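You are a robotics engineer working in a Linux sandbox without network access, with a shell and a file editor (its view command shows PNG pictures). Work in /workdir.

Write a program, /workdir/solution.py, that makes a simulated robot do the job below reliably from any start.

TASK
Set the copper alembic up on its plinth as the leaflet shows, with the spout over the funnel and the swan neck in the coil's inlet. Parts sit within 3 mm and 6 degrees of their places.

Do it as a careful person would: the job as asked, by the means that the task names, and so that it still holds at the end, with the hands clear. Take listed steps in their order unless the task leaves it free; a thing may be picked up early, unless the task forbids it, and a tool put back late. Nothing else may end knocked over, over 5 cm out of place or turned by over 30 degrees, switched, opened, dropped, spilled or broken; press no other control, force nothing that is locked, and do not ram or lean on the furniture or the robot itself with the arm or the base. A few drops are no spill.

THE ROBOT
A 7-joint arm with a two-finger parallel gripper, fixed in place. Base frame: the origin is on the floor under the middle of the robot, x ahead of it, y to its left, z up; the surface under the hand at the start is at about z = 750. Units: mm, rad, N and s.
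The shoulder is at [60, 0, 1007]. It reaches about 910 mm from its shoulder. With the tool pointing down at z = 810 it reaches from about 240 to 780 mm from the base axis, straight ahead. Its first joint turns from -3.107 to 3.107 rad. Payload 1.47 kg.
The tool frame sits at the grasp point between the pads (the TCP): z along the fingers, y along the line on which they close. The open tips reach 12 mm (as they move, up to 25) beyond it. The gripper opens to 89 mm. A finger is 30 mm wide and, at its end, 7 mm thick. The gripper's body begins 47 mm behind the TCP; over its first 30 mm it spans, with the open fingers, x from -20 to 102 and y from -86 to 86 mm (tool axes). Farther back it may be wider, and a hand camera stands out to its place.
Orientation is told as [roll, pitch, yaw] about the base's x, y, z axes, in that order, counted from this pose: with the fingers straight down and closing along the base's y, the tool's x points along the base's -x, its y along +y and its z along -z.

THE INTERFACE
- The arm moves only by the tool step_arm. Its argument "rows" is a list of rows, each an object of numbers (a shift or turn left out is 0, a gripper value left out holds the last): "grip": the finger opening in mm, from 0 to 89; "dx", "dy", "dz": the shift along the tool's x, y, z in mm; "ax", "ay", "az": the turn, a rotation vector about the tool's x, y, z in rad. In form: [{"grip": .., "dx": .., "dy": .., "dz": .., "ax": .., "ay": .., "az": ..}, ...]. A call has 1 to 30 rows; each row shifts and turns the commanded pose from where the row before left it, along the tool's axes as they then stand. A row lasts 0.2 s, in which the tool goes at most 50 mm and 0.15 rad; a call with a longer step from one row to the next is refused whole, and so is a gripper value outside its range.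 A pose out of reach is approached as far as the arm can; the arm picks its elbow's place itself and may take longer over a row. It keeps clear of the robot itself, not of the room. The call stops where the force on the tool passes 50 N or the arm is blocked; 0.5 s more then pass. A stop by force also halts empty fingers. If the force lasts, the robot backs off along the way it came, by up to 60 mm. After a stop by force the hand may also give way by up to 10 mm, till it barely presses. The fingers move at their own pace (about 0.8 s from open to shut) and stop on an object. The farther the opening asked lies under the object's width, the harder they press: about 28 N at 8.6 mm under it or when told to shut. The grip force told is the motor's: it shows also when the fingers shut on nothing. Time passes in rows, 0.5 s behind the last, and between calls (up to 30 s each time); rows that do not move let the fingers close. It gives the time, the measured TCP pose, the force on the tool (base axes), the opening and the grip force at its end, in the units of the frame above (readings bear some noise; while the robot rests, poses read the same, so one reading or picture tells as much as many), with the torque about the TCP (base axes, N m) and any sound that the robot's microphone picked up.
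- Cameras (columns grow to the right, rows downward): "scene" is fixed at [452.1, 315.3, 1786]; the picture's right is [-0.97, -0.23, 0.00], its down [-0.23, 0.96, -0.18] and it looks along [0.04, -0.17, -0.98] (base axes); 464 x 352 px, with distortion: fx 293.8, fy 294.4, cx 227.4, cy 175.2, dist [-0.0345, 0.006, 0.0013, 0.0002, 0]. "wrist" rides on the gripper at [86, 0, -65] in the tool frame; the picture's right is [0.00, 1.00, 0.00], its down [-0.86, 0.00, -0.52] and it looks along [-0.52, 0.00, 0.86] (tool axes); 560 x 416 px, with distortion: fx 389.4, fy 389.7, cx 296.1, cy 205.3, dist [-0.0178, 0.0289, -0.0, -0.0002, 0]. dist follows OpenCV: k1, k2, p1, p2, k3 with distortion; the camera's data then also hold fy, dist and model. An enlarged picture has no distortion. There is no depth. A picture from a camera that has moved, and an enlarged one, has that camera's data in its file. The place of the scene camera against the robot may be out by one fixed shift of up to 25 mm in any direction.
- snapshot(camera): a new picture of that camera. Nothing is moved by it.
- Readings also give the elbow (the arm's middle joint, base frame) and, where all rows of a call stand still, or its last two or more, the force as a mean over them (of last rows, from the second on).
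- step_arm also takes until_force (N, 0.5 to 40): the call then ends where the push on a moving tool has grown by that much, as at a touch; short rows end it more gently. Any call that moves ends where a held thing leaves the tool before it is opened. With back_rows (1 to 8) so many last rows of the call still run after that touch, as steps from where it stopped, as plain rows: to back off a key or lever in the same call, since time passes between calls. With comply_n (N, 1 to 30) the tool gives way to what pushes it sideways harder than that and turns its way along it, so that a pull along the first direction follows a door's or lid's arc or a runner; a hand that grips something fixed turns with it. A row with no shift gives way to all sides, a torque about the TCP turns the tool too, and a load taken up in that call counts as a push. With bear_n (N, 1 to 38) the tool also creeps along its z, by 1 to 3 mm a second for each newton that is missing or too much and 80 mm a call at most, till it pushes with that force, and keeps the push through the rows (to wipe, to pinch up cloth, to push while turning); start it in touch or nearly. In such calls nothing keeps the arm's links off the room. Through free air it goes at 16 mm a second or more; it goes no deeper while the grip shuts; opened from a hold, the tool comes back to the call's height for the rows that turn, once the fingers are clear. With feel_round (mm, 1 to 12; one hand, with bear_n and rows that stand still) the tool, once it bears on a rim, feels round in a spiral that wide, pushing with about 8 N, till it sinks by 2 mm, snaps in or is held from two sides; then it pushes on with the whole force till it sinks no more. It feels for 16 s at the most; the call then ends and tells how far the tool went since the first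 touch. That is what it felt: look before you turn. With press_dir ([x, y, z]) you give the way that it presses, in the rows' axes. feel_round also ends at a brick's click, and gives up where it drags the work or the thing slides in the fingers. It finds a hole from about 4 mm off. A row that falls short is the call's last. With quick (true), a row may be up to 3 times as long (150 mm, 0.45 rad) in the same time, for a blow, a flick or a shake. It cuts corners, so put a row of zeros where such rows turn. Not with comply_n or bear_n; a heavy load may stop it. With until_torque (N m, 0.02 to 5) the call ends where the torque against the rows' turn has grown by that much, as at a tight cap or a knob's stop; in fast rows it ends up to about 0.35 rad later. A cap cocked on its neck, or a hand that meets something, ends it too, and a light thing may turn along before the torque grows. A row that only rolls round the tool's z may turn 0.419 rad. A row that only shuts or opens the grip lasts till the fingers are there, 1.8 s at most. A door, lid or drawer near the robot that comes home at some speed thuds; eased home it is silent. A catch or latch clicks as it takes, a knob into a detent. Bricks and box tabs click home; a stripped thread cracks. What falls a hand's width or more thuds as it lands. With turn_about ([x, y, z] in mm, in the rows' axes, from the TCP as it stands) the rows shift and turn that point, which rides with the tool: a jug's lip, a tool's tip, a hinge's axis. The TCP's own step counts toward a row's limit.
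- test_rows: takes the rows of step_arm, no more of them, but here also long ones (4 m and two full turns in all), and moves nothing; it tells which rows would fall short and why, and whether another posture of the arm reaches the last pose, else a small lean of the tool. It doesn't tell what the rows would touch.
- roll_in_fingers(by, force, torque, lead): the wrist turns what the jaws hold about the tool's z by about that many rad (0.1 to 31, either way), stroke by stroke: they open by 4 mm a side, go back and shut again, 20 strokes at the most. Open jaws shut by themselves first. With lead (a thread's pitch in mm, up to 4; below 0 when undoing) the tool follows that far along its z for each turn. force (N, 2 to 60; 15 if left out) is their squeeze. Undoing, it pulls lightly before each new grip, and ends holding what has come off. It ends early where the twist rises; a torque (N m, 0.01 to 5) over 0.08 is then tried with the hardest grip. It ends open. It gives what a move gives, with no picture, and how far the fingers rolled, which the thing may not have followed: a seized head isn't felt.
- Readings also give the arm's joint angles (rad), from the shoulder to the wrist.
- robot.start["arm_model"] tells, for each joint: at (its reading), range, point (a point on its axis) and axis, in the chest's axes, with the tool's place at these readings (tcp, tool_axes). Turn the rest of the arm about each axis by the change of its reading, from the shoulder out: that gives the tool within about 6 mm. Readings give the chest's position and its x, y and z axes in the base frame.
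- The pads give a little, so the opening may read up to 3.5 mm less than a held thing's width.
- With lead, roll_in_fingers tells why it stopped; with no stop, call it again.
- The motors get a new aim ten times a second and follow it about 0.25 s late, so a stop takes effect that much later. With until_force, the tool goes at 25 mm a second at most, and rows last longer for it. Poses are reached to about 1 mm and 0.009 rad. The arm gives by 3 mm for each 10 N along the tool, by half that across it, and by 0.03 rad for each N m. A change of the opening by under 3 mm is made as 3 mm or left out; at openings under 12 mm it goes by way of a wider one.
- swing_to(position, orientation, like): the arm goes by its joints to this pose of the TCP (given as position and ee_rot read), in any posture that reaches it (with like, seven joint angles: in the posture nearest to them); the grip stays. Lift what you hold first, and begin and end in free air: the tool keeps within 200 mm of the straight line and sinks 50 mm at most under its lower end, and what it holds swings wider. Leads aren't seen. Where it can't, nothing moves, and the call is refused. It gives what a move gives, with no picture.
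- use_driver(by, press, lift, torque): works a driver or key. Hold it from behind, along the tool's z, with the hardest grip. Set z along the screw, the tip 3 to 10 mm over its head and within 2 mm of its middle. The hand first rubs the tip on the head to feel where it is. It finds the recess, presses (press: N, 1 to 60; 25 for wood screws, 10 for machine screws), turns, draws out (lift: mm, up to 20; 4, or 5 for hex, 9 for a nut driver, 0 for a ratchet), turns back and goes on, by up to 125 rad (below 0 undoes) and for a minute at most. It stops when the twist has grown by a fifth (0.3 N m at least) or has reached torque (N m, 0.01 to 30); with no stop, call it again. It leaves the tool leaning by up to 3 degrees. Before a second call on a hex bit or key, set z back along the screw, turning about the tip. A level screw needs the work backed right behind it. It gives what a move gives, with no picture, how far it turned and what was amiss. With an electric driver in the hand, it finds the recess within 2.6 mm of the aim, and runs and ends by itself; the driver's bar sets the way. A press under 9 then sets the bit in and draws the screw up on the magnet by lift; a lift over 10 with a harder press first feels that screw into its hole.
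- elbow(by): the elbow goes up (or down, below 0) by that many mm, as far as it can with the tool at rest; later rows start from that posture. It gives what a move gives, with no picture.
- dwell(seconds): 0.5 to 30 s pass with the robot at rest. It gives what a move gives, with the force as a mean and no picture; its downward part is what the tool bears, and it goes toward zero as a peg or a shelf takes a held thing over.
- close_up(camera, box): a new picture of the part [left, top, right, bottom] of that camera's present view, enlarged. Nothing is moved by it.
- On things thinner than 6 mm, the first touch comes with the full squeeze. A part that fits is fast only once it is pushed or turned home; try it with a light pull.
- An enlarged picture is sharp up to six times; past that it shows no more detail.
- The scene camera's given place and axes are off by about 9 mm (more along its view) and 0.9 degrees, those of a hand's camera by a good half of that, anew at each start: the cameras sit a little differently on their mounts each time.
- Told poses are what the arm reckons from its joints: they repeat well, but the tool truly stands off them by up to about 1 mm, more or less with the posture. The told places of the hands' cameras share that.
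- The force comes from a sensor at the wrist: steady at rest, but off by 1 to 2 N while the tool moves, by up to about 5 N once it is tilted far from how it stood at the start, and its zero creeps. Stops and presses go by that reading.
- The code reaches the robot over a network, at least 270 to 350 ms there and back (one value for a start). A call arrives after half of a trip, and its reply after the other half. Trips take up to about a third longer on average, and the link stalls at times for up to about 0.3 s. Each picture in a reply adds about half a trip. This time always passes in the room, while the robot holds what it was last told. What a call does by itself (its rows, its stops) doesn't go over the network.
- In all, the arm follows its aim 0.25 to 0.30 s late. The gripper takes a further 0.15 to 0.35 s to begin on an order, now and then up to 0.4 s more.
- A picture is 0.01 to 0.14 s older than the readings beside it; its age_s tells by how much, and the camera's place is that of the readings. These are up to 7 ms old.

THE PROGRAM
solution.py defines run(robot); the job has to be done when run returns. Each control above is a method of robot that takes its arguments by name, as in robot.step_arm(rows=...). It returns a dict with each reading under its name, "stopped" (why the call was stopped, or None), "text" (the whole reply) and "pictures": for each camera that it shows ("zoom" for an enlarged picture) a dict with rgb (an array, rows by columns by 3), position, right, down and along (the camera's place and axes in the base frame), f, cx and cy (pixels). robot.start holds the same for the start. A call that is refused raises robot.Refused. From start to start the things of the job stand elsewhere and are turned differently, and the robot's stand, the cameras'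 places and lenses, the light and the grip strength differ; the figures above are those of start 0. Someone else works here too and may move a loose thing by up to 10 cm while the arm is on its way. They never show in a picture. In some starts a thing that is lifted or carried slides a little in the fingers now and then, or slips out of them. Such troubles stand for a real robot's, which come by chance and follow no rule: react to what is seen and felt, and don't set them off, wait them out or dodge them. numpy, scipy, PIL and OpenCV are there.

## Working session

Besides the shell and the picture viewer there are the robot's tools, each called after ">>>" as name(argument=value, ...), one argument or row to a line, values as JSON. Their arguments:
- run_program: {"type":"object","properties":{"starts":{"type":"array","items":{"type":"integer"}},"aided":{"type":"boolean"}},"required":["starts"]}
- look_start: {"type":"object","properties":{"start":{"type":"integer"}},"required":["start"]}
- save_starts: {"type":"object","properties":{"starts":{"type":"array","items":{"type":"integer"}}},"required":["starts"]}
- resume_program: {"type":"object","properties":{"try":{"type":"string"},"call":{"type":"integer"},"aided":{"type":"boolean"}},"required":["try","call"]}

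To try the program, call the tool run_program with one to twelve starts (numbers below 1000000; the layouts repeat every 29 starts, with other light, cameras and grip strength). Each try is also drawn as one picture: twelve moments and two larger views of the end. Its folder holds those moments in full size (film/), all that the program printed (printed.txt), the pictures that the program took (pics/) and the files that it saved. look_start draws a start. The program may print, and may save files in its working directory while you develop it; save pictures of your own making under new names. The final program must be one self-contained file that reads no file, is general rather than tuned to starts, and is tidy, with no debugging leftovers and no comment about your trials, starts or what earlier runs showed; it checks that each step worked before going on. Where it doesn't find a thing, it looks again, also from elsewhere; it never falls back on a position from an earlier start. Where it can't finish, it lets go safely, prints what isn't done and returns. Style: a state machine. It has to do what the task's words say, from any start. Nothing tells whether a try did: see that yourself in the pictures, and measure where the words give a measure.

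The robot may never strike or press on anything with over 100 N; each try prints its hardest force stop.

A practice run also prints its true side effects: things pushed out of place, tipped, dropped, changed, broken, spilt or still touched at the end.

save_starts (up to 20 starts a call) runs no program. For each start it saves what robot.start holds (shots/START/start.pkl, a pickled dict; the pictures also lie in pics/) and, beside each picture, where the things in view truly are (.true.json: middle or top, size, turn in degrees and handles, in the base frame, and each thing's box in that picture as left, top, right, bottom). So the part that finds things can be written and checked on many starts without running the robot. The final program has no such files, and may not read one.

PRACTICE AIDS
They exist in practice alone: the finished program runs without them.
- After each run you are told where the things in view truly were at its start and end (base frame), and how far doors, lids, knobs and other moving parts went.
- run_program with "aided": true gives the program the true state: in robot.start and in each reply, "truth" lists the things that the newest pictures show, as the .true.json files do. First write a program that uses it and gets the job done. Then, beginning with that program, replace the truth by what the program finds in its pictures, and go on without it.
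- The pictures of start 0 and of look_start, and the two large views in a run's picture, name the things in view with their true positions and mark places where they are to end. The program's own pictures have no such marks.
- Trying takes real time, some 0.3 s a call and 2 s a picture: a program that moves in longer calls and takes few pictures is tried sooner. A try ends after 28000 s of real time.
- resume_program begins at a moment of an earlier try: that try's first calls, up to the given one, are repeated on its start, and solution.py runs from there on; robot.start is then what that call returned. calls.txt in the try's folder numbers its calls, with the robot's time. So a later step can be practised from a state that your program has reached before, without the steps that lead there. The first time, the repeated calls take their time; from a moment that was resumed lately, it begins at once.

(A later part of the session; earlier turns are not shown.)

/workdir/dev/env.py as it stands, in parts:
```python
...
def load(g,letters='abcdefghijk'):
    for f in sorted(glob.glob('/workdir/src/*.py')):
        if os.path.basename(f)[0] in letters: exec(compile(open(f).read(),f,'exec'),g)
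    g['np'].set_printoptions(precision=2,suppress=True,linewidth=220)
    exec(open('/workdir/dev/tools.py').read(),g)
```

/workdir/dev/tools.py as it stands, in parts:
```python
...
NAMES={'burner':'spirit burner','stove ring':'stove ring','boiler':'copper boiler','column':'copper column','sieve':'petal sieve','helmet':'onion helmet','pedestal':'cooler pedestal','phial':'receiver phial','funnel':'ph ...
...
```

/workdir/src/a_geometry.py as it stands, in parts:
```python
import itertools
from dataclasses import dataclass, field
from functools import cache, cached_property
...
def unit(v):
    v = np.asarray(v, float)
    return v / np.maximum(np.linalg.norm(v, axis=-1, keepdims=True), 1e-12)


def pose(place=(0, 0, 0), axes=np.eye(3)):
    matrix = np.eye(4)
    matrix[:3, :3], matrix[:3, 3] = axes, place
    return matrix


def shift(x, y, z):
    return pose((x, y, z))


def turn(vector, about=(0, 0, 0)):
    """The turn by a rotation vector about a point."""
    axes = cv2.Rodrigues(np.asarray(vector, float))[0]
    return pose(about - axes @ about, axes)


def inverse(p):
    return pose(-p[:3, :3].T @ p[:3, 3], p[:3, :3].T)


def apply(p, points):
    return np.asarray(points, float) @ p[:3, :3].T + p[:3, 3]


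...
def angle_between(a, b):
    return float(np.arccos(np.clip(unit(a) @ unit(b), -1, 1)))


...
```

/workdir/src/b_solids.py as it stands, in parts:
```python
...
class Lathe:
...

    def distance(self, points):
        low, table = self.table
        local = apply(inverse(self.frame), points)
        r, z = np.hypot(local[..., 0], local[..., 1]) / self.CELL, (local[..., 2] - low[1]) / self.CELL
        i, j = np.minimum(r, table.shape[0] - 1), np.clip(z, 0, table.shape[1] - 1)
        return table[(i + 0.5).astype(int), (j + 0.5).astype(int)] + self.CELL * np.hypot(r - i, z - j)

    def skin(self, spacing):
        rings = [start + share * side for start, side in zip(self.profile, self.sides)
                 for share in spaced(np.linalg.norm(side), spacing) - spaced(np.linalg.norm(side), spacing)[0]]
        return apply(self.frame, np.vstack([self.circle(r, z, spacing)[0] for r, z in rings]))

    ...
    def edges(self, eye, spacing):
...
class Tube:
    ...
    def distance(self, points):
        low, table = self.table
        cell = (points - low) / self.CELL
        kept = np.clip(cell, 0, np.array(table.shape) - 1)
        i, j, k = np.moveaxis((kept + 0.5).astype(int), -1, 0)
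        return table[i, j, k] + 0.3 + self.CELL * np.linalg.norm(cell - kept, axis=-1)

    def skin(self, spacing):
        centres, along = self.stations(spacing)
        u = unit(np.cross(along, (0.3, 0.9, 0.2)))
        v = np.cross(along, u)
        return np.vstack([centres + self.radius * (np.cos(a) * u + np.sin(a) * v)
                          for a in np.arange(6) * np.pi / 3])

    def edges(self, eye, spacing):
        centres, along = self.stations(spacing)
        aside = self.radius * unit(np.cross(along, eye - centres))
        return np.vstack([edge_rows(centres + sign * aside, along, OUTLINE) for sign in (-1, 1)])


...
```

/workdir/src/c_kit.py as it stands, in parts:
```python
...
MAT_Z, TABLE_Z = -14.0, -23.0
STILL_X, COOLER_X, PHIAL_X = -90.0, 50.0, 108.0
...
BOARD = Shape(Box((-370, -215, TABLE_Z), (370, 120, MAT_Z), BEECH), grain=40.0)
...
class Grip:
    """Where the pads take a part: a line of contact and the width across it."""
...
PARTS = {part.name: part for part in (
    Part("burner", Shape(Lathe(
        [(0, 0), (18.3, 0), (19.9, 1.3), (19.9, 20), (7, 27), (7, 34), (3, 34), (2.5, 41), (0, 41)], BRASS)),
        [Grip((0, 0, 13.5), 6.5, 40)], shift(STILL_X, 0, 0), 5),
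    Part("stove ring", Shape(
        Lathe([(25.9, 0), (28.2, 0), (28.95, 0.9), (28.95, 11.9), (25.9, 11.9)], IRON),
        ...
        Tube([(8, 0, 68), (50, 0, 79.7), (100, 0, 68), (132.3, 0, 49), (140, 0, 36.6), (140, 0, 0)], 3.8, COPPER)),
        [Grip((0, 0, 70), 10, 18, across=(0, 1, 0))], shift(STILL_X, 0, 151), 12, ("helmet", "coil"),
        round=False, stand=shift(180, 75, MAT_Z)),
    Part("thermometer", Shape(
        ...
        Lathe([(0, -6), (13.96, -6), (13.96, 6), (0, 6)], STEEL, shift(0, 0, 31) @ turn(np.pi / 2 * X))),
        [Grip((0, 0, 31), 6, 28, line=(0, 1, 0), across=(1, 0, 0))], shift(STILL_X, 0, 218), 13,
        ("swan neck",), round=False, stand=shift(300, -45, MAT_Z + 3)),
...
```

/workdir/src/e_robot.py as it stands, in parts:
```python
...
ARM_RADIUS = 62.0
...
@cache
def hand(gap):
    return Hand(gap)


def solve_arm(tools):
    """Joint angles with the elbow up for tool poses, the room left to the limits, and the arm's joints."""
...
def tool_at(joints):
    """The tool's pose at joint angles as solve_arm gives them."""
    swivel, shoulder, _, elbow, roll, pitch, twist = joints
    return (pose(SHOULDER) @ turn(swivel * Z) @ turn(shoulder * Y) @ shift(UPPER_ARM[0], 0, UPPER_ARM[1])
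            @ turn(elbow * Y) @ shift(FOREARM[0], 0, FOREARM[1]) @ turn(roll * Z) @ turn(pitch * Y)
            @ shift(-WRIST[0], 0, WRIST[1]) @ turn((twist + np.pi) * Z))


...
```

```bash
cd /workdir && cat src/h_board.py src/i_survey.py; cat dev/x2.py dev/env.py dev/tools.py dev/t_find.py dev/tf.sh dev/t_dbg.py dev/build.py
```

```text
# ---------------------------------------------------------- finding the board

TABLE_HEIGHT = 750.0


def ground_grid(frame, low, high, cell, z):
    """The points of a level grid in a frame, as rows (y) by columns (x)."""
    xs, ys = np.meshgrid(np.arange(low[0], high[0], cell), np.arange(low[1], high[1], cell))
    return apply(frame, np.stack([xs, ys, np.full_like(xs, z)], -1))


def greenness(rgb):
    logs = np.log(rgb.astype(np.float32) + 6)
    return logs[..., 1] - logs[..., 0]


def spot_plinth(view):
    """The plinth's pose from one picture, as a dark slab on the green mat, or None."""
    cell, frame = 3.0, shift(*view.pose[:2, 3], TABLE_HEIGHT - TABLE_Z)
    green, best = np.clip(greenness(view.rgb), -0.3, 0.3), (-np.inf, None)
    stamp = np.full((51, 111), 1 / (51 * 111 - 33 * 93), np.float32)
    stamp[9:-9, 9:-9] = -1 / (33 * 93)
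    for angle in np.arange(0, np.pi, 0.06):
        grid = ground_grid(frame @ turn(angle * Z), (-650, -650), (650, 650), cell, 0)
        pixels = view.project(grid)
        score = cv2.filter2D(sample(green, pixels) * view.covers(pixels), -1, stamp)
        if score.max() > best[0]:
            best = score.max(), pose(grid.reshape(-1, 3)[score.argmax()]) @ turn(angle * Z)
    fits = [fit_pose([view], PLINTH, best[1] @ turn(flip * Z), (8, 8, 6, 0.01, 0.01, 0.04), (5, 3, 1.5, 1), 3.0)
            for flip in (0, np.pi)]
    place, fit = max(fits, key=lambda found: found[1].support)
    return place if best[0] > 0.3 and fit.support > 0.4 else None


def calibrate(views, guess):
    """The camera's seat on its mount and the poses of the board and the plinth."""
    def solution(values):
        plinth = guess @ nudge(values[6:12])
        return nudge(values[:6]), plinth @ nudge([*values[12:14], 0, 0, 0, values[14]]), plinth

    def poses_of(values):
        mount, board, plinth = solution(values)
        return [(view.told @ mount, plinth if shape is PLINTH else board) for view, shape in pairs]

    pairs = list(itertools.product(views, (PLINTH, MAT_SHEET, HOLDERS)))
    leeway = (4, 4, 7, 0.01, 0.01, 0.01, 8, 8, 4, 0.002, 0.002, 0.02, 1, 1, 0.005)
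    fit = fit_edges(pairs, poses_of, leeway, (7, 4, 2.5, 1.5, 0.8, 0.5, 0.4), 4.0)
    return *solution(fit.values), fit
# ---------------------------------------------------------- finding the parts

# Each material's colours against the mat's, as middle and spread of the
# logarithms of green, red over green and green over blue.
PALETTE = (
    (MAT, (-0.1, 0.0, 0.0), (0.3, 0.035, 0.035)),
    (TABLE, (0.1, 0.235, 0.03), (0.25, 0.03, 0.035)),
    (BEECH, (-0.05, 0.31, 0.2), (0.25, 0.045, 0.05)),
    (WALNUT, (-0.45, 0.37, 0.08), (0.15, 0.03, 0.045)),
    (COPPER, (-0.6, 0.62, 0.38), (0.4, 0.17, 0.13)),
    (COPPER, (-1.3, 1.1, 0.7), (0.5, 0.3, 0.3)),
    (BRASS, (-0.05, 0.32, 0.52), (0.35, 0.07, 0.2)),
    (IRON, (-0.95, 0.12, -0.07), (0.3, 0.05, 0.05)),
    (STEEL, (0.0, 0.135, -0.07), (0.28, 0.04, 0.035)),
    (AMBER, (-0.8, 0.42, 0.07), (0.35, 0.17, 0.08)),
    (PAPER, (0.0, 0.15, 0.03), (0.25, 0.035, 0.035)))


@dataclass
class Sighting:
    part: Part
    place: np.ndarray
    score: float

    @cached_property
    def middle(self):
        return apply(self.place, self.part.shape.skin.mean(0))


def materials(view, board):
    """How likely each pixel is to show each material."""
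    logs = np.log(cv2.GaussianBlur(view.rgb, (0, 0), 0.8).astype(np.float32) + 6)
    tints = np.stack([logs[..., 1], logs[..., 0] - logs[..., 1], logs[..., 1] - logs[..., 2]], -1)
    pixels = view.project(ground_grid(board, (-360, -205), (360, 110), 6, MAT_Z))
    mat = sample(tints, pixels)[view.covers(pixels)]
    tints -= np.median(mat[mat[:, 1] < np.percentile(mat[:, 1], 10) + 0.05], axis=0)
    odds = np.zeros((10, *tints.shape[:2]), np.float32)
    for material, middle, spread in PALETTE:
        misfit = (((tints - np.float32(middle)) / np.float32(spread)) ** 2).sum(-1)
        odds[material] += (1 + misfit / 8) ** -5.5 / np.prod(spread)
    return odds / odds.sum(0)


def blot(size, pixels, radius):
    """A mask that joins dense points into their silhouette."""
    mask = np.zeros(size[::-1], np.uint8)
    columns, rows = np.round(pixels[((pixels >= 0) & (pixels < np.subtract(size, 1))).all(1)]).astype(int).T
    mask[rows, columns] = 1
    return cv2.morphologyEx(mask, cv2.MORPH_CLOSE, disc(radius))


def cut(image, corner, size):
    """A window of an image, which may reach beyond it."""
    return cv2.warpAffine(image, np.float32([[1, 0, -corner[0]], [0, 1, -corner[1]]]), tuple(map(int, size)),
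                          flags=cv2.INTER_NEAREST)


def disc(radius):
    return cv2.getStructuringElement(cv2.MORPH_ELLIPSE, (2 * round(radius) + 1,) * 2)


@cache
def rests(name):
    """The tilts about its x axis at which a part can lie, upright first."""
    part, tilts = PARTS[name], np.radians(np.arange(-180, 180, 2))
    spokes = part.shape.skin.mean(0) - part.shape.skin
    height = (np.outer(np.sin(tilts), spokes[:, 1]) + np.outer(np.cos(tilts), spokes[:, 2])).max(1)
    lowest = np.all([height <= np.roll(height, k) for k in range(-5, 6)], axis=0)
    return [0.0, *(tilt for tilt in tilts[lowest] if abs(tilt) > 0.3 and (tilt > 0 or tilt < -3.1 or not part.round))]


def settled(board, shape, place):
    """The pose, raised or lowered till the shape touches the table or the board."""
    points = apply(inverse(board) @ place, shape.skin)
    ground = np.where(BOARD.distance(points * (1, 1, 0) + (TABLE_Z + 4) * Z) < 0, MAT_Z, TABLE_Z)
    return pose((ground - points[:, 2]).max() * Z) @ place


class Survey:
    """Pictures of the board, and the search for things in them."""

    CELL, LOW, HIGH = 2.5, (-500, -300), (480, 380)

    def __init__(self, views, board):
        self.views, self.board = views, board
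        self.materials = [materials(view, board) for view in views]
        self.seen = []
        for view, odds in zip(views, self.materials):
            pixels = np.stack(np.meshgrid(*(np.arange(0, n, 4) + 2 for n in view.size)), -1)
            fingers = view.screened(view.pose[:3, 3] + 300 * view.rays(pixels).reshape(-1, 3))
            fingers = cv2.dilate(fingers.reshape(pixels.shape[:2]).astype(np.uint8), disc(1))
            grey = (sample(cv2.blur(odds[[STEEL, PAPER, IRON]].sum(0), (5, 5)), pixels) > 0.4).astype(np.uint8)
            floor = cv2.morphologyEx(grey, cv2.MORPH_OPEN, disc(11))
            self.seen.append(1 - cv2.resize((fingers | floor).astype(np.float32), tuple(view.size)))

    @staticmethod
    def silhouette(view, shape, place):
        """A shape's mask in a picture: its corner, the mask and the pixels per mm."""
        scale = view.f / np.linalg.norm(apply(place, shape.middle) - view.pose[:3, 3])
        pixels = view.project(apply(place, shape.skin))
        low = np.floor(np.maximum(pixels.min(0), -view.size) - 10 * scale).astype(int)
        high = np.clip(pixels.max(0) + 10 * scale, low + 2, 2 * view.size).astype(int)
        return low, blot(high - low, pixels - low, shape.grain * scale), scale

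    def explain(self, shape, place):
        """Take a thing as known, so that it is not mistaken for another."""
        for view, seen in zip(self.views, self.seen):
            corner, mask, scale = self.silhouette(view, shape, place)
            seen *= 1 - cut(cv2.dilate(mask, disc(2 * scale)), -corner, view.size)

    def chart(self, colours, z, masked=True):
        """A level map of how likely the given materials are, over all pictures."""
        grid, total, weight = ground_grid(self.board, self.LOW, self.HIGH, self.CELL, z), 0, 0.3
        for view, odds, seen in zip(self.views, self.materials, self.seen):
            pixels = view.project(grid)
            shown = view.covers(pixels) * (sample(seen, pixels) if masked else 1)
            total, weight = total + shown * sample(odds[colours].sum(0), pixels), weight + shown
        return (total / weight).astype(np.float32), grid

    def stamp(self, points):
        """A filter that answers to the points' outline seen from above."""
        half = int(np.abs(points[:, :2]).max() / self.CELL) + 8
        inside = blot((2 * half + 1,) * 2, points[:, :2] / self.CELL + half, 2)
        around = cv2.dilate(inside, disc(6)) - cv2.dilate(inside, disc(1))
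        return (inside / inside.sum() - around / around.sum()).astype(np.float32)

    def guesses(self, part, tilt, count):
        """Likely poses of a part that rests at a tilt."""
        headings = [0.0] if part.round and not np.sin(tilt).round(2) else np.arange(24) * np.pi / 12
        turns = [turn(angle * Z) @ turn(tilt * X) @ pose(-part.shape.skin.mean(0)) for angle in headings]
        chart, grid = self.chart(part.colours, MAT_Z - apply(turns[0], part.shape.skin)[:, 2].min())
        scores = np.array([cv2.filter2D(chart, -1, self.stamp(apply(turned, part.shape.skin)),
                                        borderType=cv2.BORDER_CONSTANT) for turned in turns])
        best = scores.max(0)
        for _ in range(count):
            row, column = np.unravel_index(best.argmax(), best.shape)
            if best[row, column] < 0.1:
                return
            cv2.circle(best, (int(column), int(row)), round(28 / self.CELL), 0, -1)
            local, here = apply(inverse(self.board), grid[row, column]), scores[:, row, column]
            outward = local * (1, 1, 0) - np.clip(local, (-345, -190, 0), (345, 95, 0))
            leans = [np.eye(4)]
            if 8 < np.linalg.norm(outward) < 55:
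                leans.append(turn(0.28 * np.cross(Z, unit(outward))))
            crests = np.flatnonzero((here >= np.roll(here, 1)) & (here >= np.roll(here, -1)))
            for k, lean in itertools.product(crests[np.argsort(-here[crests])][:3], leans):
                yield settled(self.board, part.shape, self.board @ pose(local) @ lean @ turns[k])

    def align(self, part, place, reach=0.0):
        """Slide a part to where its silhouettes best cover the pixels of its colours; tell how well."""
        slides = ground_grid(np.eye(4), (-reach, -reach), (reach + 0.1, reach + 0.1), 1.5, 0)
        middle, common, either = apply(place, part.shape.middle), 0 * slides[..., 0], 1.0
        for view, odds, seen in zip(self.views, self.materials, self.seen):
            if view.covers(view.project(middle)):
                corner, mask, scale = self.silhouette(view, part.shape, place)
                pad = int(2 * reach * scale) + 1
                window = corner - pad, np.add(mask.shape[::-1], 2 * pad)
                shown = cut(seen, *window)
                likely = shown * sum(cut(odds[colour], *window) for colour in part.colours)
                moves = view.project(middle + slides) - view.project(middle) + pad
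                inside, around, area = (
                    sample(cv2.matchTemplate(image, stamp.astype(np.float32), cv2.TM_CCORR), moves)
                    for image, stamp in ((likely, mask), (likely, cv2.dilate(mask, disc(7 * scale)) - mask),
                                         (shown, mask)))
                common, either = common + inside, either + area + around + 0.03 * mask.sum()
        likeness = (common / either).ravel()
        return Sighting(part, pose(slides.reshape(-1, 3)[likeness.argmax()]) @ place, likeness.max())

    def spin(self, part, place):
        """Turn a part about its axis till each of its solids lies on its own colour."""
        places = place @ np.array([turn(angle * Z) for angle in np.arange(72) * np.pi / 36])
        scores = np.zeros(len(places))
        for solid in part.shape.solids:
            points = np.array([apply(turned, solid.skin(6.0)) for turned in places])
            for view, odds, seen in zip(self.views, self.materials, self.seen):
                pixels = view.project(points)
                scores += ((sample(odds[solid.colour], pixels) - 0.3) * sample(seen, pixels) * view.covers(pixels)).mean(1)
        return places[scores.argmax()]

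    def judge(self, rough):
        """Fit a sighting to the pictures' edges and score it by edges and colours."""
        part, place = rough.part, rough.place
        if not part.round and place[2, 2] > 0.8:
            place = self.spin(part, place)
        views = [view for view in self.views
                 if view.covers(view.project(rough.middle), 10) and not view.screened(rough.middle[None])[0]]
        views = sorted(views, key=lambda view: np.linalg.norm(view.pose[:3, 3] - rough.middle))[:4]
        place, fit = fit_pose(views, part.shape, place, (2.5, 2.5, 2, 0.1, 0.1, 0.15), (2.2, 1.4, 0.8), 2.5)
        odds = 1 - 0.06 * (1 - rough.place[2, 2])
        return Sighting(part, place, odds * np.sqrt(fit.support * self.align(part, place).score))

    def spots(self, parts):
        """For each spot where something lies, the best sighting of each part that it may be."""
        rough = [self.align(part, guess, 12) for part in parts for tilt in rests(part.name)
                 for guess in self.guesses(part, tilt, 2 + sum(other.colours[0] in part.colours for other in parts))]
        rough.sort(key=lambda sighting: -sighting.score)
        while rough and rough[0].score > 0.2:
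            near = [np.linalg.norm(sighting.middle - rough[0].middle) < 28 for sighting in rough]
            here, spot = list(itertools.compress(rough, near)), {}
            rough = [sighting for sighting, taken in zip(rough, near) if not taken]
            for part in parts:
                likely = [sighting for sighting in here
                          if sighting.part is part and sighting.score > 0.7 * here[0].score]
                upright = [sighting for sighting in likely if sighting.place[2, 2] > 0.9]
                fallen = [sighting for sighting in likely if sighting.place[2, 2] <= 0.9
                          and sighting.score > 0.9 * likely[0].score]
                if likely:
                    spot[part.name] = max(map(self.judge, upright[:3] + fallen[:4]), key=lambda s: s.score)
            yield spot

    def leaflet(self):
        """The leaflet's pose, from where its foot ends the table's bare wood."""
        chart, grid = self.chart([STEEL, PAPER], TABLE_Z, masked=False)
        bare = self.chart([TABLE], TABLE_Z, masked=False)[0]
        best, half = (-np.inf, None), 100
        cells = (np.stack(np.meshgrid(*[np.arange(-half, half + 1)] * 2, [0]), -1)[:, :, 0]) * self.CELL
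        for angle in np.arange(-0.6, 0.61, 0.03):
            x, y, _ = np.moveaxis(apply(turn(-angle * Z), cells), -1, 0)
            inside = (np.abs(x) < 210) & (y > 0) & (y < 20)
            around = (np.abs(x) < 250) & (np.abs(y) < 20) & ~inside
            score = cv2.filter2D(chart - bare, -1, (inside / inside.sum() - around / around.sum()).astype(np.float32),
                                 borderType=cv2.BORDER_CONSTANT)
            score[apply(inverse(self.board), grid)[..., 1] < 120] = -1
            if score.max() > best[0]:
                best = score.max(), pose(grid.reshape(-1, 3)[score.argmax()], self.board[:3, :3]) @ turn(angle * Z)
        leeway = (8, 8, 0.1, 1e-3, 1e-3, 0.03)
        return fit_pose(self.views, LEAFLET, best[1], leeway, (12, 8, 5, 3, 1.5), 6.0)[0]

    def find(self, parts):
        """The poses of those of the parts that the pictures show, each on a spot of its own."""
        spots = list(self.spots(parts))
        scores = np.array([[spot[part.name].score if part.name in spot else 0 for spot in spots] for part in parts])
        return {parts[row].name: spots[k][parts[row].name].place
                for row, k in zip(*linear_sum_assignment(np.maximum(scores, 0.33), maximize=True))
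                if scores[row, k] > 0.33}
import pickle,time
def run(robot):
    arm=Arm(robot);log=[];out={}
    def keep(tag,v):
        log.append((tag,v.rgb,v.f,v.centre,v.told,arm.reading['joint angles'],solve_arm(arm.aim)[0][0],arm.reading.get('truth'),tool_of(arm.reading),arm.reading['time_s']))
        return v
    arm.glide(shift(0,0,1220-arm.aim[2,3])@arm.aim,stride=45)
    arm.swing(vantages(np.array([560,80,750.]),600)[0])
    v=keep('top',arm.look())
    board=spot_plinth(v)
    if board is None:
        print('no plinth');pickle.dump((log,out),open('out.pkl','wb'));return
    board=pose(board[:3,3])@turn(np.arctan2(board[1,0],board[0,0])*Z)
    space=Space(board,[(Shape(Box((-450,-300,0),(450,300,75)),grain=30),board),(LEAFLET,board@LEAFLET_PLACE@shift(0,-20,20))])
    def visit(*a,**k):
        for tool in vantages(*a,**k):
            if space.room(tool,89)>TRAVEL_ROOM:
                r=space.route(arm.aim,tool,89)
                if r:
                    arm.follow(r);return arm.look()
    front=-board[:3,1];side=board[:3,0]
    cal=[]
    for toward,roll in ((Z+.8*side+.3*front,-1.5),(Z,-1.5),(Z+.9*front,0),(Z,1.5),(Z-.8*side+.3*front,1.5)):
        cal.append(keep('cal',visit(board[:3,3],270,toward,roll)))
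    t0=time.time()
    arm.mount,board,fit=calibrate(cal,board)
    out.update(mount=arm.mount,board=board)
    print('cal',np.round(fit.values[:3],1),np.round(fit.spread[:3],2),round(fit.support,2),np.round(board[:3,3],1),round(time.time()-t0,1))
    for x,y in ((-300,-190),(-100,-190),(100,-190),(300,-190),(300,80),(100,80),(-100,80),(-300,80)):
        keep('survey',visit(apply(board,(x,y,MAT_Z)),430))
    out['offsets']=arm.camera_offsets
    pickle.dump((log,out),open('out.pkl','wb'))
import sys,glob,pickle,json,os,time
sys.path.insert(0,'/workdir/dev')
from sheet import sheet
def load(g,letters='abcdefghijk'):
    for f in sorted(glob.glob('/workdir/src/*.py')):
        if os.path.basename(f)[0] in letters: exec(compile(open(f).read(),f,'exec'),g)
    g['np'].set_printoptions(precision=2,suppress=True,linewidth=220)
    exec(open('/workdir/dev/tools.py').read(),g)
def draw(view,items,im=None,col=(0,255,0),spacing=1.2):
    im=np.ascontiguousarray(view.rgb.copy() if im is None else im)
    for shape,place in items:
        rows=visible_edges(view,shape,place,spacing)
        for u,w in zip(view.project(apply(place,rows[:,:3])),rows[:,6]):
            cv2.circle(im,(int(round(u[0]*8)),int(round(u[1]*8))),7,col if w>.6 else (0,160,255),-1,cv2.LINE_AA,3)
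    return im
NAMES={'burner':'spirit burner','stove ring':'stove ring','boiler':'copper boiler','column':'copper column','sieve':'petal sieve','helmet':'onion helmet','pedestal':'cooler pedestal','phial':'receiver phial','funnel':'phial funnel','bucket':'cooling bucket','coil':'cooling coil','swan neck':'swan neck pipe','thermometer':'dial thermometer'}
def mkview(rgb,f,centre,told,mount,gap=89):
    v=View(dict(f=f,cx=centre[0],cy=centre[1],rgb=rgb,position=told[:3,3],right=told[:3,0],down=told[:3,1],along=told[:3,2]),mount)
    v.screens=[(hand(gap).fingers,inverse(CAMERA@mount))]
    return v
def survey_data(start):
    d=sorted(glob.glob(f'/workdir/runs/01[0-2]_start{start}/out.pkl'))[-1]
    log,out=pickle.load(open(d,'rb'))
    if start in (M:=pickle.load(open('/workdir/dev/mounts.pkl','rb'))): out['mount'],out['board'],_=M[start]
    truth={}
    for l in log:
        for t in l[7] or []: truth[t['name']]=t
    views={tag:[mkview(*l[1:5],out['mount']) for l in log if l[0]==tag] for tag in ('top','cal','survey')}
    return views,out['board'],truth,log
STARTS=[116,117,118,119,120,122,123,128,130,131,134,135,141,142,143]
import sys; sys.path.insert(0,'/workdir/dev')
from env import *; load(globals(),'abcdefghi')
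REF=pickle.load(open('dev/ref.pkl','rb'))
def err(part,a,b):
    d=np.linalg.norm(apply(a,part.shape.middle)-apply(b,part.shape.middle));t=np.degrees(angle_between(a[:3,2],b[:3,2]))
    y=0 if part.round else np.degrees(angle_between(a[:3,0],b[:3,0]))
    if part.name=='coil': y=0
    if part.name=='thermometer': y=min(y,180-y)
    return d,t,y
for s in [int(a) for a in sys.argv[1:]] or STARTS:
    V,board,truth,log=survey_data(s)
    t0=time.time();S=Survey(V['survey'],board)
    S.explain(LEAFLET,S.leaflet())
    SP=list(S.spots(list(PARTS.values())));S.spots=lambda p:SP;F=[f for sp in SP for f in sp.values()]
    P=S.find(list(PARTS.values()));line=[]
    for n,part in PARTS.items():
        good=[f.score for f in F if f.part is part and (lambda e:e[0]<4 and e[1]<10 and e[2]<12)(err(part,f.place,REF[s][n]))]
        c=apply(REF[s][n],part.shape.middle)
        bad=[(f.score,f.part.name[:4]+('' if f.part is not part else '*')) for f in F if (f.part is part or np.linalg.norm(apply(f.place,f.part.shape.middle)-c)<25) and not (f.part is part and (lambda e:e[0]<7 and e[1]<25)(err(part,f.place,REF[s][n])))]
        g=max(good,default=0);b=max(bad,default=(0,''))
        e=err(part,P[n],REF[s][n]) if n in P else None
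        if e is None or e[0]>4 or e[1]>10 or e[2]>12 or g<b[0]+.04 or g<.45: line.append(f"{n[:4]} {g:.2f} vs {b[0]:.2f}{b[1]} "+('MISS' if e is None else str(np.round(e).astype(int))))
    print(s,len(F),round(time.time()-t0),' | '.join(line),flush=True)
export OMP_NUM_THREADS=1 OPENBLAS_NUM_THREADS=1; cd /workdir; (python dev/t_find.py 116 117 118 119 120 122 123 128 > /tmp/o1 2>&1 &  python dev/t_find.py 130 131 134 135 141 142 143 > /tmp/o2 2>&1; wait); cat /tmp/o1 /tmp/o2
import sys; sys.path.insert(0,'/workdir/dev')
from env import *; load(globals(),'abcdefghi')
REF=pickle.load(open('dev/ref.pkl','rb'))
cols=np.array([(255,100,0),(255,255,0),(0,0,0),(0,200,255),(200,0,120),(90,50,30),(220,170,100),(255,255,255),(60,140,60),(170,150,130)],float)
rows=[]
for a in sys.argv[1:]:
    s,n=a.split(':');s=int(s);n=n.replace('_',' ');part=PARTS[n]
    V,board,truth,log=survey_data(s);S=Survey(V['survey'],board);S.explain(LEAFLET,S.leaflet())
    ref=REF[s][n];c=apply(ref,part.shape.middle)
    G=[g for t in rests(n) for g in S.guesses(part,t,7) if np.linalg.norm(apply(g,part.shape.middle)-c)<35]
    R=sorted([S.align(part,g,12) for g in G],key=lambda x:-x.score)
    print(a,'ref like',round(S.align(part,ref).score,2),'judge',round(S.judge(Sighting(part,ref,0)).score,2),[(round(r.score,2),int(np.degrees(angle_between(r.place[:3,2],ref[:3,2]))),int(np.linalg.norm(apply(r.place,part.shape.middle)-c))) for r in R[:5]])
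    ims=[]
    for k,v in enumerate(S.views):
        u=v.project(c)
        if v.covers(u,10) and len(ims)<8:
            im=draw(v,[(part.shape,R[0].place)],spacing=3) if R else v.rgb
            m=(np.einsum('kij,kc->ijc',S.materials[k],cols)*(0.3+.7*S.seen[k][...,None])).astype(np.uint8)
            ims+=[cv2.resize(cut(x,(u-55).astype(int),(110,110)),None,fx=1.8,fy=1.8) for x in (im,m)]
    rows+=ims+[ims[0]*0]*(8-len(ims))
sheet(rows,8,'view/a.png')
import sys,glob,os
letters=sys.argv[1];out='\n\n'.join(open(f).read() for f in sorted(glob.glob('/workdir/src/*.py')) if os.path.basename(f)[0] in letters)
for f in sys.argv[2:]: out+='\n\n'+open(f).read()
open('/workdir/solution.py','w').write(out)
```

View /workdir/start0/pics/000_scene.png

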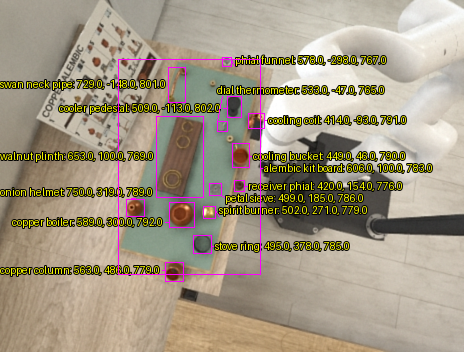

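```bash
cd /workdir && cat dev/ref.py; ls shots/6 shots/6/pics; python -c "
import json
d=json.load(open('shots/6/pics/000_scene.true.json'))
for t in (d if isinstance(d,list) else d.get('things',d)): print(t)
"; cat dev/sheet.py; ls runs; ls runs/011_start142; head -c 600 runs/011_start142/calls.txt
```

```text
import sys; sys.path.insert(0,'/workdir/dev')
from env import *; load(globals(),'abcdefgh')
REF={}
for s in STARTS:
    V,board,truth,log=survey_data(s);REF[s]={};line=[]
    for name,part in PARTS.items():
        t=truth[NAMES[name]];c=np.array(t['centre']);tilt=np.radians(t['tilt']);yaw=np.radians(t['yaw'])
        views=[v for v in V['survey'] if v.covers(v.project(c),10) and not v.screened(c[None])[0]]
        best=None
        for b in (np.arange(12)*np.pi/6 if tilt>0.02 else [0]):
            if name=='thermometer' and tilt>.5: R=turn(b*Z)@turn(tilt*X)
            else: R=turn(tilt*heading(b))@turn(yaw*Z)
            g=pose(c-apply(R,part.shape.middle))@R
            p,f=fit_pose(views,part.shape,g,(2,2,2,*([.15]*3 if tilt>.02 else [.02]*3)),(2.5,1.5,.8),2.0)
            if best is None or f.support>best[1].support: best=p,f
        REF[s][name]=best[0]
        e=apply(best[0],part.shape.middle)-c
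        line.append(f"{name[:4]} {best[1].support:.2f}/{np.linalg.norm(e):.0f}"+(f"/t{t['tilt']}:{np.degrees(angle_between(best[0][:3,2],Z)):.0f}" if t['tilt'] else ''))
    print(s,' '.join(line))
    if 'alembic leaflet' in truth: print('   leaf',apply(inverse(board),truth['alembic leaflet']['centre']),truth['alembic leaflet']['yaw'])
pickle.dump(REF,open('dev/ref.pkl','wb'))
shots/6:
pics
start.pkl

shots/6/pics:
000_scene.json
000_scene.png
000_scene.true.json
000_wrist.json
000_wrist.png
000_wrist.true.json
{'name': 'spirit burner', 'centre': [374.0, 83.0, 776.0], 'size': [40.0, 40.0, 41.0], 'yaw': 74.0, 'tilt': 20, 'foot_top_z': [748.0, 803.0], 'box': [119, 209, 139, 226]}
{'name': 'stove ring', 'centre': [496.0, 245.0, 785.0], 'size': [58.0, 58.0, 52.0], 'yaw': -94.0, 'tilt': 0, 'foot_top_z': [759.0, 811.0]}
{'name': 'copper boiler', 'centre': [702.0, 181.0, 792.0], 'size': [86.0, 86.0, 67.0], 'yaw': 42.0, 'tilt': 0, 'foot_top_z': [759.0, 826.0], 'box': [152, 74, 186, 107]}
{'name': 'copper column', 'centre': [590.0, 150.0, 783.0], 'size': [50.0, 50.0, 48.0], 'yaw': -176.0, 'tilt': 0, 'foot_top_z': [759.0, 807.0], 'box': [143, 117, 165, 142]}
{'name': 'petal sieve', 'centre': [590.0, 228.0, 786.0], 'size': [41.0, 41.0, 55.0], 'yaw': -83.0, 'tilt': 0, 'foot_top_z': [759.0, 814.0], 'box': [126, 111, 139, 127]}
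{'name': 'onion helmet', 'centre': [794.0, 79.0, 774.0], 'size': [58.0, 55.0, 60.0], 'yaw': 55.0, 'tilt': 106, 'foot_top_z': [731.0, 817.0], 'box': [209, 74, 231, 97]}
{'name': 'cooler pedestal', 'centre': [590.0, -325.0, 802.0], 'size': [50.0, 50.0, 86.0], 'yaw': -83.0, 'tilt': 0, 'foot_top_z': [759.0, 845.0], 'box': [315, 210, 344, 237]}
{'name': 'receiver phial', 'centre': [514.0, -196.0, 785.0], 'size': [32.0, 32.0, 52.0], 'yaw': -169.0, 'tilt': 0, 'foot_top_z': [759.0, 811.0], 'box': [253, 219, 269, 236]}
{'name': 'phial funnel', 'centre': [449.0, 61.0, 776.0], 'size': [32.0, 32.0, 34.0], 'yaw': 108.0, 'tilt': 0, 'foot_top_z': [759.0, 793.0], 'box': [145, 188, 159, 201]}
{'name': 'cooling bucket', 'centre': [486.0, -53.0, 790.0], 'size': [91.0, 57.0, 62.0], 'yaw': 88.0, 'tilt': 0, 'foot_top_z': [759.0, 821.0], 'box': [186, 194, 221, 224]}
{'name': 'cooling coil', 'centre': [371.0, -235.0, 792.0], 'size': [49.0, 47.0, 74.0], 'yaw': -48.0, 'tilt': 18, 'foot_top_z': [747.0, 838.0], 'box': [234, 277, 258, 303]}
{'name': 'swan neck pipe', 'centre': [679.0, -298.0, 801.0], 'size': [154.0, 18.0, 84.0], 'yaw': -90.0, 'tilt': 0, 'foot_top_z': [759.0, 843.0], 'box': [305, 164, 363, 208]}
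{'name': 'dial thermometer', 'centre': [395.0, -130.0, 765.0], 'size': [28.0, 12.0, 45.0], 'yaw': 168.0, 'tilt': 90, 'foot_top_z': [759.0, 771.0], 'box': [201, 249, 217, 265]}
{'name': 'alembic kit board', 'centre': [556.0, -50.0, 783.0], 'size': [740.0, 335.0, 65.0], 'yaw': -90.0, 'tilt': 0, 'foot_top_z': [750.0, 815.0], 'box': [55, 68, 382, 327]}
{'name': 'walnut plinth', 'centre': [604.0, -50.0, 769.0], 'size': [280.0, 100.0, 20.0], 'yaw': -90.0, 'tilt': 0, 'foot_top_z': [759.0, 779.0], 'box': [168, 125, 286, 213]}
import pickle,sys,numpy as np,cv2
def sheet(ims,cols,fn,scale=1.0,labels=None):
    ims=[cv2.resize(i,None,fx=scale,fy=scale,interpolation=cv2.INTER_AREA) for i in ims]
    H=max(i.shape[0] for i in ims);W=max(i.shape[1] for i in ims)
    rows=(len(ims)+cols-1)//cols
    M=np.zeros((rows*H,cols*W,3),np.uint8)
    for k,i in enumerate(ims):
        i=np.ascontiguousarray(i[:,:,::-1])
        if labels: cv2.putText(i,str(labels[k]),(4,16),0,0.5,(0,0,255),1,cv2.LINE_AA)
        M[k//cols*H:k//cols*H+i.shape[0],k%cols*W:k%cols*W+i.shape[1]]=i
    cv2.imwrite(fn,M)
if __name__=='__main__':
    out=pickle.load(open(sys.argv[1],'rb'))
    sheet([o[2]['rgb'][::-1,::-1] for o in out],int(sys.argv[2]),'view/s.png',float(sys.argv[3]),[f'{k} {o[0]}' for k,o in enumerate(out)])
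002_start1
004_start3
005_start3
006_start3
007_start17
008_start1
008_start12
008_start6
009_start3
010_start116
010_start122
010_start143
011_start117
011_start118
011_start119
011_start120
011_start123
011_start128
011_start130
011_start131
011_start134
011_start135
011_start141
011_start142
calls.txt
film
film.png
out.pkl
pics
printed.txt
solution.py
1 1.9 s step_arm
2 5.7 s swing_to
3 6.1 s snapshot
4 11.0 s step_arm
5 11.4 s snapshot
6 14.1 s step_arm
7 14.5 s snapshot
8 17.3 s step_arm
9 17.7 s snapshot
10 24.9 s step_arm
11 26.2 s step_arm
12 26.5 s snapshot
13 29.3 s step_arm
14 29.7 s snapshot
15 33.9 s step_arm
16 34.3 s snapshot
17 36.8 s step_arm
18 37.2 s snapshot
19 40.3 s step_arm
20 40.7 s snapshot
21 43.2 s step_arm
22 43.5 s snapshot
23 46.5 s step_arm
24 46.9 s snapshot
25 49.5 s step_arm
26 49.8 s snapshot
27 52.4 s step_arm
28 52.7 s snapshot
29 55.3 s step_arm
30 55.6 s snapshot
```

```bash
cd /workdir && cat > dev/layouts.py <<'EOF'
import sys; sys.path.insert(0,'/workdir/dev')
from env import *; load(globals(),'abcdefgh')
REF=pickle.load(open('dev/ref.pkl','rb'));M=pickle.load(open('dev/mounts.pkl','rb'))
L={}
rng=np.random.default_rng(0)
for k in range(29):
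    T={}
    for s in (k,k+29):
        for f in glob.glob(f'shots/{s}/pics/*.true.json'):
            d=json.load(open(f))
            for t in (d if isinstance(d,list) else d.get('things',d)): T.setdefault(t['name'],t)
        if len(T)>=15: break
    p=T['walnut plinth'];board=pose((*p['centre'][:2],773))@turn(np.radians(p['yaw'])*Z)
    ref=[s for s in REF if s%29==k]
    places={}
    for n,part in PARTS.items():
        if ref: places[n]=REF[ref[0]][n];continue
        if NAMES[n] not in T: print(k,'missing',n);continue
        t=T[NAMES[n]];c=np.array(t['centre']);tilt=np.radians(t['tilt']);yaw=np.radians(t['yaw'])
        loc=apply(inverse(board),c)*(1,1,0);out=loc-np.clip(loc,(-345,-190,0),(345,95,0))
        if n=='thermometer' and tilt>.5: R=turn(yaw*Z)@turn(np.pi/2*X)
        elif tilt>0.02: R=turn(tilt*np.cross(Z,board[:3,:3]@unit(out)))@turn(yaw*Z)
        else: R=turn(yaw*Z)
        places[n]=pose(c-apply(R,part.shape.middle))@R
    if ref: board=M[ref[0]][1]
    L[k]=board,places
    print(k,bool(ref),np.round(board[:3,3]),[(n[:4],int(np.degrees(angle_between(p[:3,2],Z)))) for n,p in places.items() if p[2,2]<.995], np.round(places['thermometer'][:3,1],1))
pickle.dump(L,open('dev/layouts.pkl','wb'))
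EOF
python dev/layouts.py
```

```text
0 True [653. 100. 773.] [('colu', 17), ('coil', 13), ('ther', 89)] [-0.1  0.   1. ]
1 True [554.  -0. 773.] [('buck', 18), ('coil', 18)] [-1.   0.2 -0. ]
2 True [752.  48. 773.] [('burn', 21), ('boil', 11), ('siev', 16), ('ther', 91)] [-0. -0.  1.]
3 True [604.  -0. 774.] [('stov', 17), ('colu', 16), ('ther', 92)] [-0.  0.  1.]
4 True [703.   0. 773.] [('burn', 19), ('stov', 15), ('siev', 21), ('helm', 15), ('ther', 89)] [-0. -0.  1.]
5 False [553.   0. 773.] [('ther', 90)] [-0.  0.  1.]
6 True [605. -49. 772.] [('burn', 19), ('helm', 106), ('coil', 17), ('ther', 89)] [ 0. -0.  1.]Traceback (most recent call last):
  File "/workdir/dev/layouts.py", line 13, in <module>
    p=T['walnut plinth'];board=pose((*p['centre'][:2],773))@turn(np.radians(p['yaw'])*Z)
      ~^^^^^^^^^^^^^^^^^
KeyError: 'walnut plinth'
```

```bash
cd /workdir && python - <<'EOF'
s=open('dev/layouts.py').read()
s=s.replace("""    p=T['walnut plinth'];board=pose((*p['centre'][:2],773))@turn(np.radians(p['yaw'])*Z)
""","""    p=T.get('walnut plinth') or T['alembic kit board'];board=pose((*p['centre'][:2],773))@turn(np.radians(p['yaw'])*Z)
    if 'walnut plinth' not in T: board=board@shift(0,47.5,0)
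""")
open('dev/layouts.py','w').write(s)
EOF
python dev/layouts.py
```

```text
0 True [653. 100. 773.] [('colu', 17), ('coil', 13), ('ther', 89)] [-0.1  0.   1. ]
1 True [554.  -0. 773.] [('buck', 18), ('coil', 18)] [-1.   0.2 -0. ]
2 True [752.  48. 773.] [('burn', 21), ('boil', 11), ('siev', 16), ('ther', 91)] [-0. -0.  1.]
3 True [604.  -0. 774.] [('stov', 17), ('colu', 16), ('ther', 92)] [-0.  0.  1.]
4 True [703.   0. 773.] [('burn', 19), ('stov', 15), ('siev', 21), ('helm', 15), ('ther', 89)] [-0. -0.  1.]
5 False [553.   0. 773.] [('ther', 90)] [-0.  0.  1.]
6 True [605. -49. 772.] [('burn', 19), ('helm', 106), ('coil', 17), ('ther', 89)] [ 0. -0.  1.]
7 True [703.  50. 773.] [('siev', 16), ('helm', 16), ('ther', 89)] [-0.1 -0.   1. ]
8 False [604.   0. 773.] [('siev', 14), ('coil', 18), ('ther', 90)] [-0. -0.  1.]
9 False [603.   0. 773.] [('siev', 15), ('ther', 90)] [0. 0. 1.]
10 False [603. 100. 773.] [('burn', 19), ('siev', 12), ('ther', 90)] [-0.  0.  1.]
11 False [553.   0. 773.] [('siev', 14), ('ther', 90)] [ 0. -0.  1.]Traceback (most recent call last):
  File "/workdir/dev/layouts.py", line 13, in <module>
    p=T.get('walnut plinth') or T['alembic kit board'];board=pose((*p['centre'][:2],773))@turn(np.radians(p['yaw'])*Z)
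                                ~^^^^^^^^^^^^^^^^^^^^^
KeyError: 'alembic kit board'
```

```bash
cd /workdir && python - <<'EOF'
s=open('dev/layouts.py').read()
s=s.replace("""    p=T.get('walnut plinth') or T['alembic kit board'];""","""    r=[s for s in REF if s%29==k]
    if r: T['walnut plinth']=dict(centre=(0,0,0),yaw=0)
    if not (T.get('walnut plinth') or T.get('alembic kit board')): print(k,'no board',list(T));continue
    p=T.get('walnut plinth') or T['alembic kit board'];""")
open('dev/layouts.py','w').write(s)
EOF
python dev/layouts.py | tail -n +13
```

```text
12 True [603.  -0. 773.] [('stov', 11), ('colu', 18), ('funn', 68), ('ther', 88)] [ 0. -0.  1.]
13 False [553.  50. 773.] [('boil', 17), ('siev', 18), ('coil', 18), ('ther', 90)] [ 0. -0.  1.]
14 True [604.  50. 773.] [('colu', 16), ('helm', 123), ('ther', 90)] [0. 0. 1.]
15 True [704.  50. 773.] [('ther', 89)] [-0. -0.  1.]
16 no board ['spirit burner', 'stove ring', 'copper boiler', 'copper column', 'petal sieve', 'onion helmet', 'cooler pedestal', 'receiver phial', 'phial funnel', 'cooling bucket', 'cooling coil', 'swan neck pipe', 'dial thermometer']
17 False [603.  50. 773.] [('burn', 25), ('ther', 90)] [0. 0. 1.]
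18 True [604.   1. 772.] [('funn', 71), ('ther', 92)] [0. 0. 1.]
19 True [603. 100. 773.] [('colu', 16)] [-0.6  0.8 -0. ]
20 no board ['spirit burner', 'stove ring', 'copper boiler', 'copper column', 'petal sieve', 'onion helmet', 'cooler pedestal', 'receiver phial', 'phial funnel', 'cooling bucket', 'cooling coil', 'swan neck pipe', 'dial thermometer']
21 False [653.  50. 773.] [('burn', 22), ('stov', 9), ('ther', 90)] [0. 0. 1.]
22 False [ 654. -100.  773.] [('siev', 14), ('ther', 90)] [-0. -0.  1.]
23 False [462. 321. 773.] [('helm', 14), ('ther', 90)] [ 0. -0.  1.]
24 no board ['spirit burner', 'stove ring', 'copper boiler', 'copper column', 'petal sieve', 'onion helmet', 'cooler pedestal', 'receiver phial', 'phial funnel', 'cooling bucket', 'cooling coil', 'swan neck pipe', 'dial thermometer']
25 True [653. -51. 773.] [('stov', 12), ('funn', 72), ('coil', 15), ('ther', 91)] [ 0.  -0.1  1. ]
26 True [603. 100. 773.] [('colu', 90), ('siev', 19), ('ther', 101)] [ 0.1 -0.2  1. ]
27 True [391. 392. 773.] [('stov', 13), ('colu', 17), ('buck', 13), ('ther', 90)] [-0. -0.  1.]
28 False [654.   0. 773.] [('buck', 27), ('coil', 17), ('ther', 90)] [-0. -0.  1.]
```

```bash
cd /workdir && python - <<'EOF'
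s=open('dev/layouts.py').read()
s=s.replace("""    if not (T.get('walnut plinth') or T.get('alembic kit board')): print(k,'no board',list(T));continue
""","""    if not (T.get('walnut plinth') or T.get('alembic kit board')):
        t=T['swan neck pipe'];T['walnut plinth']=dict(centre=np.array(t['centre'])-apply(turn(np.radians(t['yaw'])*Z),(247.4,75,0)),yaw=t['yaw'])
""")
open('dev/layouts.py','w').write(s)

s=open('src/b_solids.py').read()
s=s.replace('''    @cached_property
    def middle(self):
        return (self.skin.min(0)''','''    @cached_property
    def fine_skin(self):
        return np.vstack([solid.skin(0.6 * self.grain) for solid in self.solids])

    @cached_property
    def middle(self):
        return (self.skin.min(0)''')
open('src/b_solids.py','w').write(s)

s=open('src/c_kit.py').read()
s=s.replace('''        [Grip((0, 0, 70), 10, 18, across=(0, 1, 0))], shift(STILL_X, 0, 151), 12, ("helmet", "coil"),
        round=False, stand=shift(180, 75, MAT_Z)),''','''        [Grip((68, 0, 75.5), 14, 7.6, line=(50, 0, -11.7))], shift(STILL_X, 0, 151), 12, ("helmet", "coil"),
        round=False),''')
s=s.replace('''        [Grip((0, 0, 31), 6, 28, line=(0, 1, 0), across=(1, 0, 0))], shift''','''        [Grip((0, 0, 31), 6, 28, line=(0, 1, 0), across=(1, 0, 0)), Grip((0, 0, 33), 10, 12, across=(0, 1, 0))],
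        shift''')
open('src/c_kit.py','w').write(s)
EOF
python dev/layouts.py | grep -E "^(16|20|24)"
cat > src/f_space.py <<'EOF'
# ------------------------------------------------------- room and free routes

TRAVEL_ROOM = 22.0


def sweep(start, end):
    """Tool poses along a straight line between two sets of joint angles."""
    count = 2 + int(np.abs(end - start) @ (70, 70, 0, 50, 25, 25, 10))
    return [tool_at(joints) for joints in np.linspace(start, end, count)]


def strides(poses, shift_unit, turn_unit):
    """The way along a chain of poses, counted in shifts or turns, whichever is more."""
    poses = np.array(poses)
    shifts = np.linalg.norm(np.diff(poses[:, :3, 3], axis=0), axis=1)
    turns = np.linalg.norm(np.diff(poses[:, :3, :3], axis=0), axis=(1, 2)) / np.sqrt(2)
    return np.r_[0, np.cumsum(np.maximum(shifts / shift_unit, turns / turn_unit) + 1e-9)]


def within(points, centre, radius):
    away = points - centre
    return points[np.einsum("ij,ij->i", away, away) < radius ** 2]


class Space:
    """The room that the table, the board and the given (shape, pose) pairs leave."""

    def __init__(self, board, things):
        self.board, self.things = board, things
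        self.rim = apply(board, BOARD.edges(1000 * Z, 2.5)[:, :3])
        self.cloud = np.vstack([self.rim, *(apply(place, shape.skin) for shape, place in things)])
        self.tall = self.cloud[self.cloud[:, 2] > board[2, 3] + 15][::5]

    def around(self, centre):
        """The same room, known more finely close to a point and not at all beyond the hand's span."""
        local = copy.copy(self)
        fine = np.vstack([self.rim, *(apply(place, shape.fine_skin) for shape, place in self.things)])
        local.cloud = np.r_[within(fine, centre, 55), within(self.cloud, centre, 120),
                            within(self.cloud[::3], centre, 280)]
        return local

    def above_ground(self, points):
        local = apply(inverse(self.board), points)
        return np.minimum(BOARD.distance(local), local[..., 2] - TABLE_Z)

    def hand_room(self, tool, gap):
        return hand(gap).room(apply(inverse(tool), self.cloud))

    def arm_room(self, links):
        room = self.above_ground(links).min()
        for start, end in itertools.pairwise(links):
            share = np.clip((self.tall - start) @ (end - start) / ((end - start) @ (end - start)), 0, 1)
            room = np.linalg.norm(self.tall - start - share[:, None] * (end - start), axis=1).min(initial=room)
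        return room - ARM_RADIUS

    def load_room(self, shape, place):
        points = within(self.cloud, apply(place, shape.middle), shape.radius + 50)
        return min(shape.distance(apply(inverse(place), points)).min(initial=50),
                   self.above_ground(apply(place, shape.skin)).min())

    def room(self, tool, gap, load=None, links=None):
        """The least clearance of the robot and its load, a (shape, pose in the tool's frame) pair."""
        return min(self.hand_room(tool, gap), self.above_ground(apply(tool, hand(gap).corners)).min(),
                   self.arm_room(solve_arm(tool)[2][0] if links is None else links),
                   self.load_room(load[0], tool @ load[1]) if load else np.inf)

    def route(self, start, goal, gap, load=None):
        """The shortest free chain of joint sweeps from one tool pose to another, or None."""
        ends = [(tool[:3, 3], self.room(tool, gap, load) - 2) for tool in (start, goal)]

        def free(leg):
            way, links, at = strides(leg, 1, 1 / 170), solve_arm(leg)[2], 0
            while at < way[-1]:
                k = np.searchsorted(way, at)
                need = min(TRAVEL_ROOM, *(room + 0.25 * np.linalg.norm(leg[k][:3, 3] - end) for end, room in ends))
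                spare = self.room(leg[k], gap, load, links[k]) - need
                if spare < 0:
                    return False
                at += spare + 0.5 * max(need, 8)
            return True

        stops = waypoints(start, goal)
        places = np.array([tool_at(joints)[:3, 3] for joints in stops])
        lengths = (40 + np.linalg.norm(places - places[:, None], axis=-1)
                   + 50 * np.linalg.norm(stops - stops[:, None], axis=-1))
        legs = {}
        while chain := shortest_chain(lengths):
            for a, b in itertools.pairwise(chain):
                if (a, b) not in legs:
                    legs[a, b] = sweep(stops[a], stops[b])
                    if not free(legs[a, b]):
                        lengths[a, b] = np.inf
                        break
            else:
                return [legs[pair] for pair in itertools.pairwise(chain)]
        return None


def shortest_chain(lengths):
    """The nodes on the shortest way from node 0 to node 1, or None."""
    before, chain = dijkstra(lengths, indices=0, return_predecessors=True)[1], [1]
    while chain[0] > 0:
        chain.insert(0, before[chain[0]])
    return chain if chain[0] == 0 else None


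def waypoints(start, goal):
    """Joint angles of two tool poses, then of raised and drawn-in poses round them."""
    ends = solve_arm([start, goal])[0]
    between = tool_at(ends.mean(0))
    stops = list(ends)
    for tool, pulls in ((start, (0, 120)), (goal, (0, 120)), (between, (0, 200))):
        inward = -unit(tool[:3, 3] * (1, 1, 0))
        for lift, pull in itertools.product((0, 45, 110, 200, 330), pulls):
            joints, room, _ = solve_arm([pose(lift * Z + (pull + more) * inward) @ tool for more in range(0, 200, 25)])
            if (lift or pull) and room.max() > 0:
                stops.append(joints[np.argmax(room > 0)])
    return np.array(stops)
EOF
python - <<'EOF'
s=open('/workdir/src/a_geometry.py').read()
s=s.replace("import itertools\n","import copy\nimport itertools\n",1)
open('/workdir/src/a_geometry.py','w').write(s)
s=open('/workdir/src/e_robot.py').read()
old=s[s.index("    def distance(self, points):\n        points = np.c_"):s.index("@cache\ndef hand")]
new='''    def room(self, points):
        """The distance to the nearest of some points, up to 40 mm."""
        x, y, z = points.T
        near = (z > -200) & (z < 65) & (x > -90) & (x < 150) & (np.abs(y) < 125)
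        points = np.array([x[near], np.abs(y[near]), z[near]], np.float32)[:, None]
        out = np.maximum(self.blocks[:, 0].T[..., None] - points, points - self.blocks[:, 1].T[..., None])
        return float(np.sqrt((np.maximum(out, 0) ** 2).sum(0).min(initial=1600)))


'''
s=s.replace(old,new)
open('/workdir/src/e_robot.py','w').write(s)
EOF
```

```text
16 False [653. -51. 773.] [('siev', 22), ('ther', 90)] [-0. -0.  1.]
20 False [554.  99. 773.] [('colu', 14), ('ther', 90)] [-0. -0.  1.]
24 False [703.  49. 773.] [('burn', 17), ('siev', 17), ('ther', 90)] [0. 0. 1.]
```

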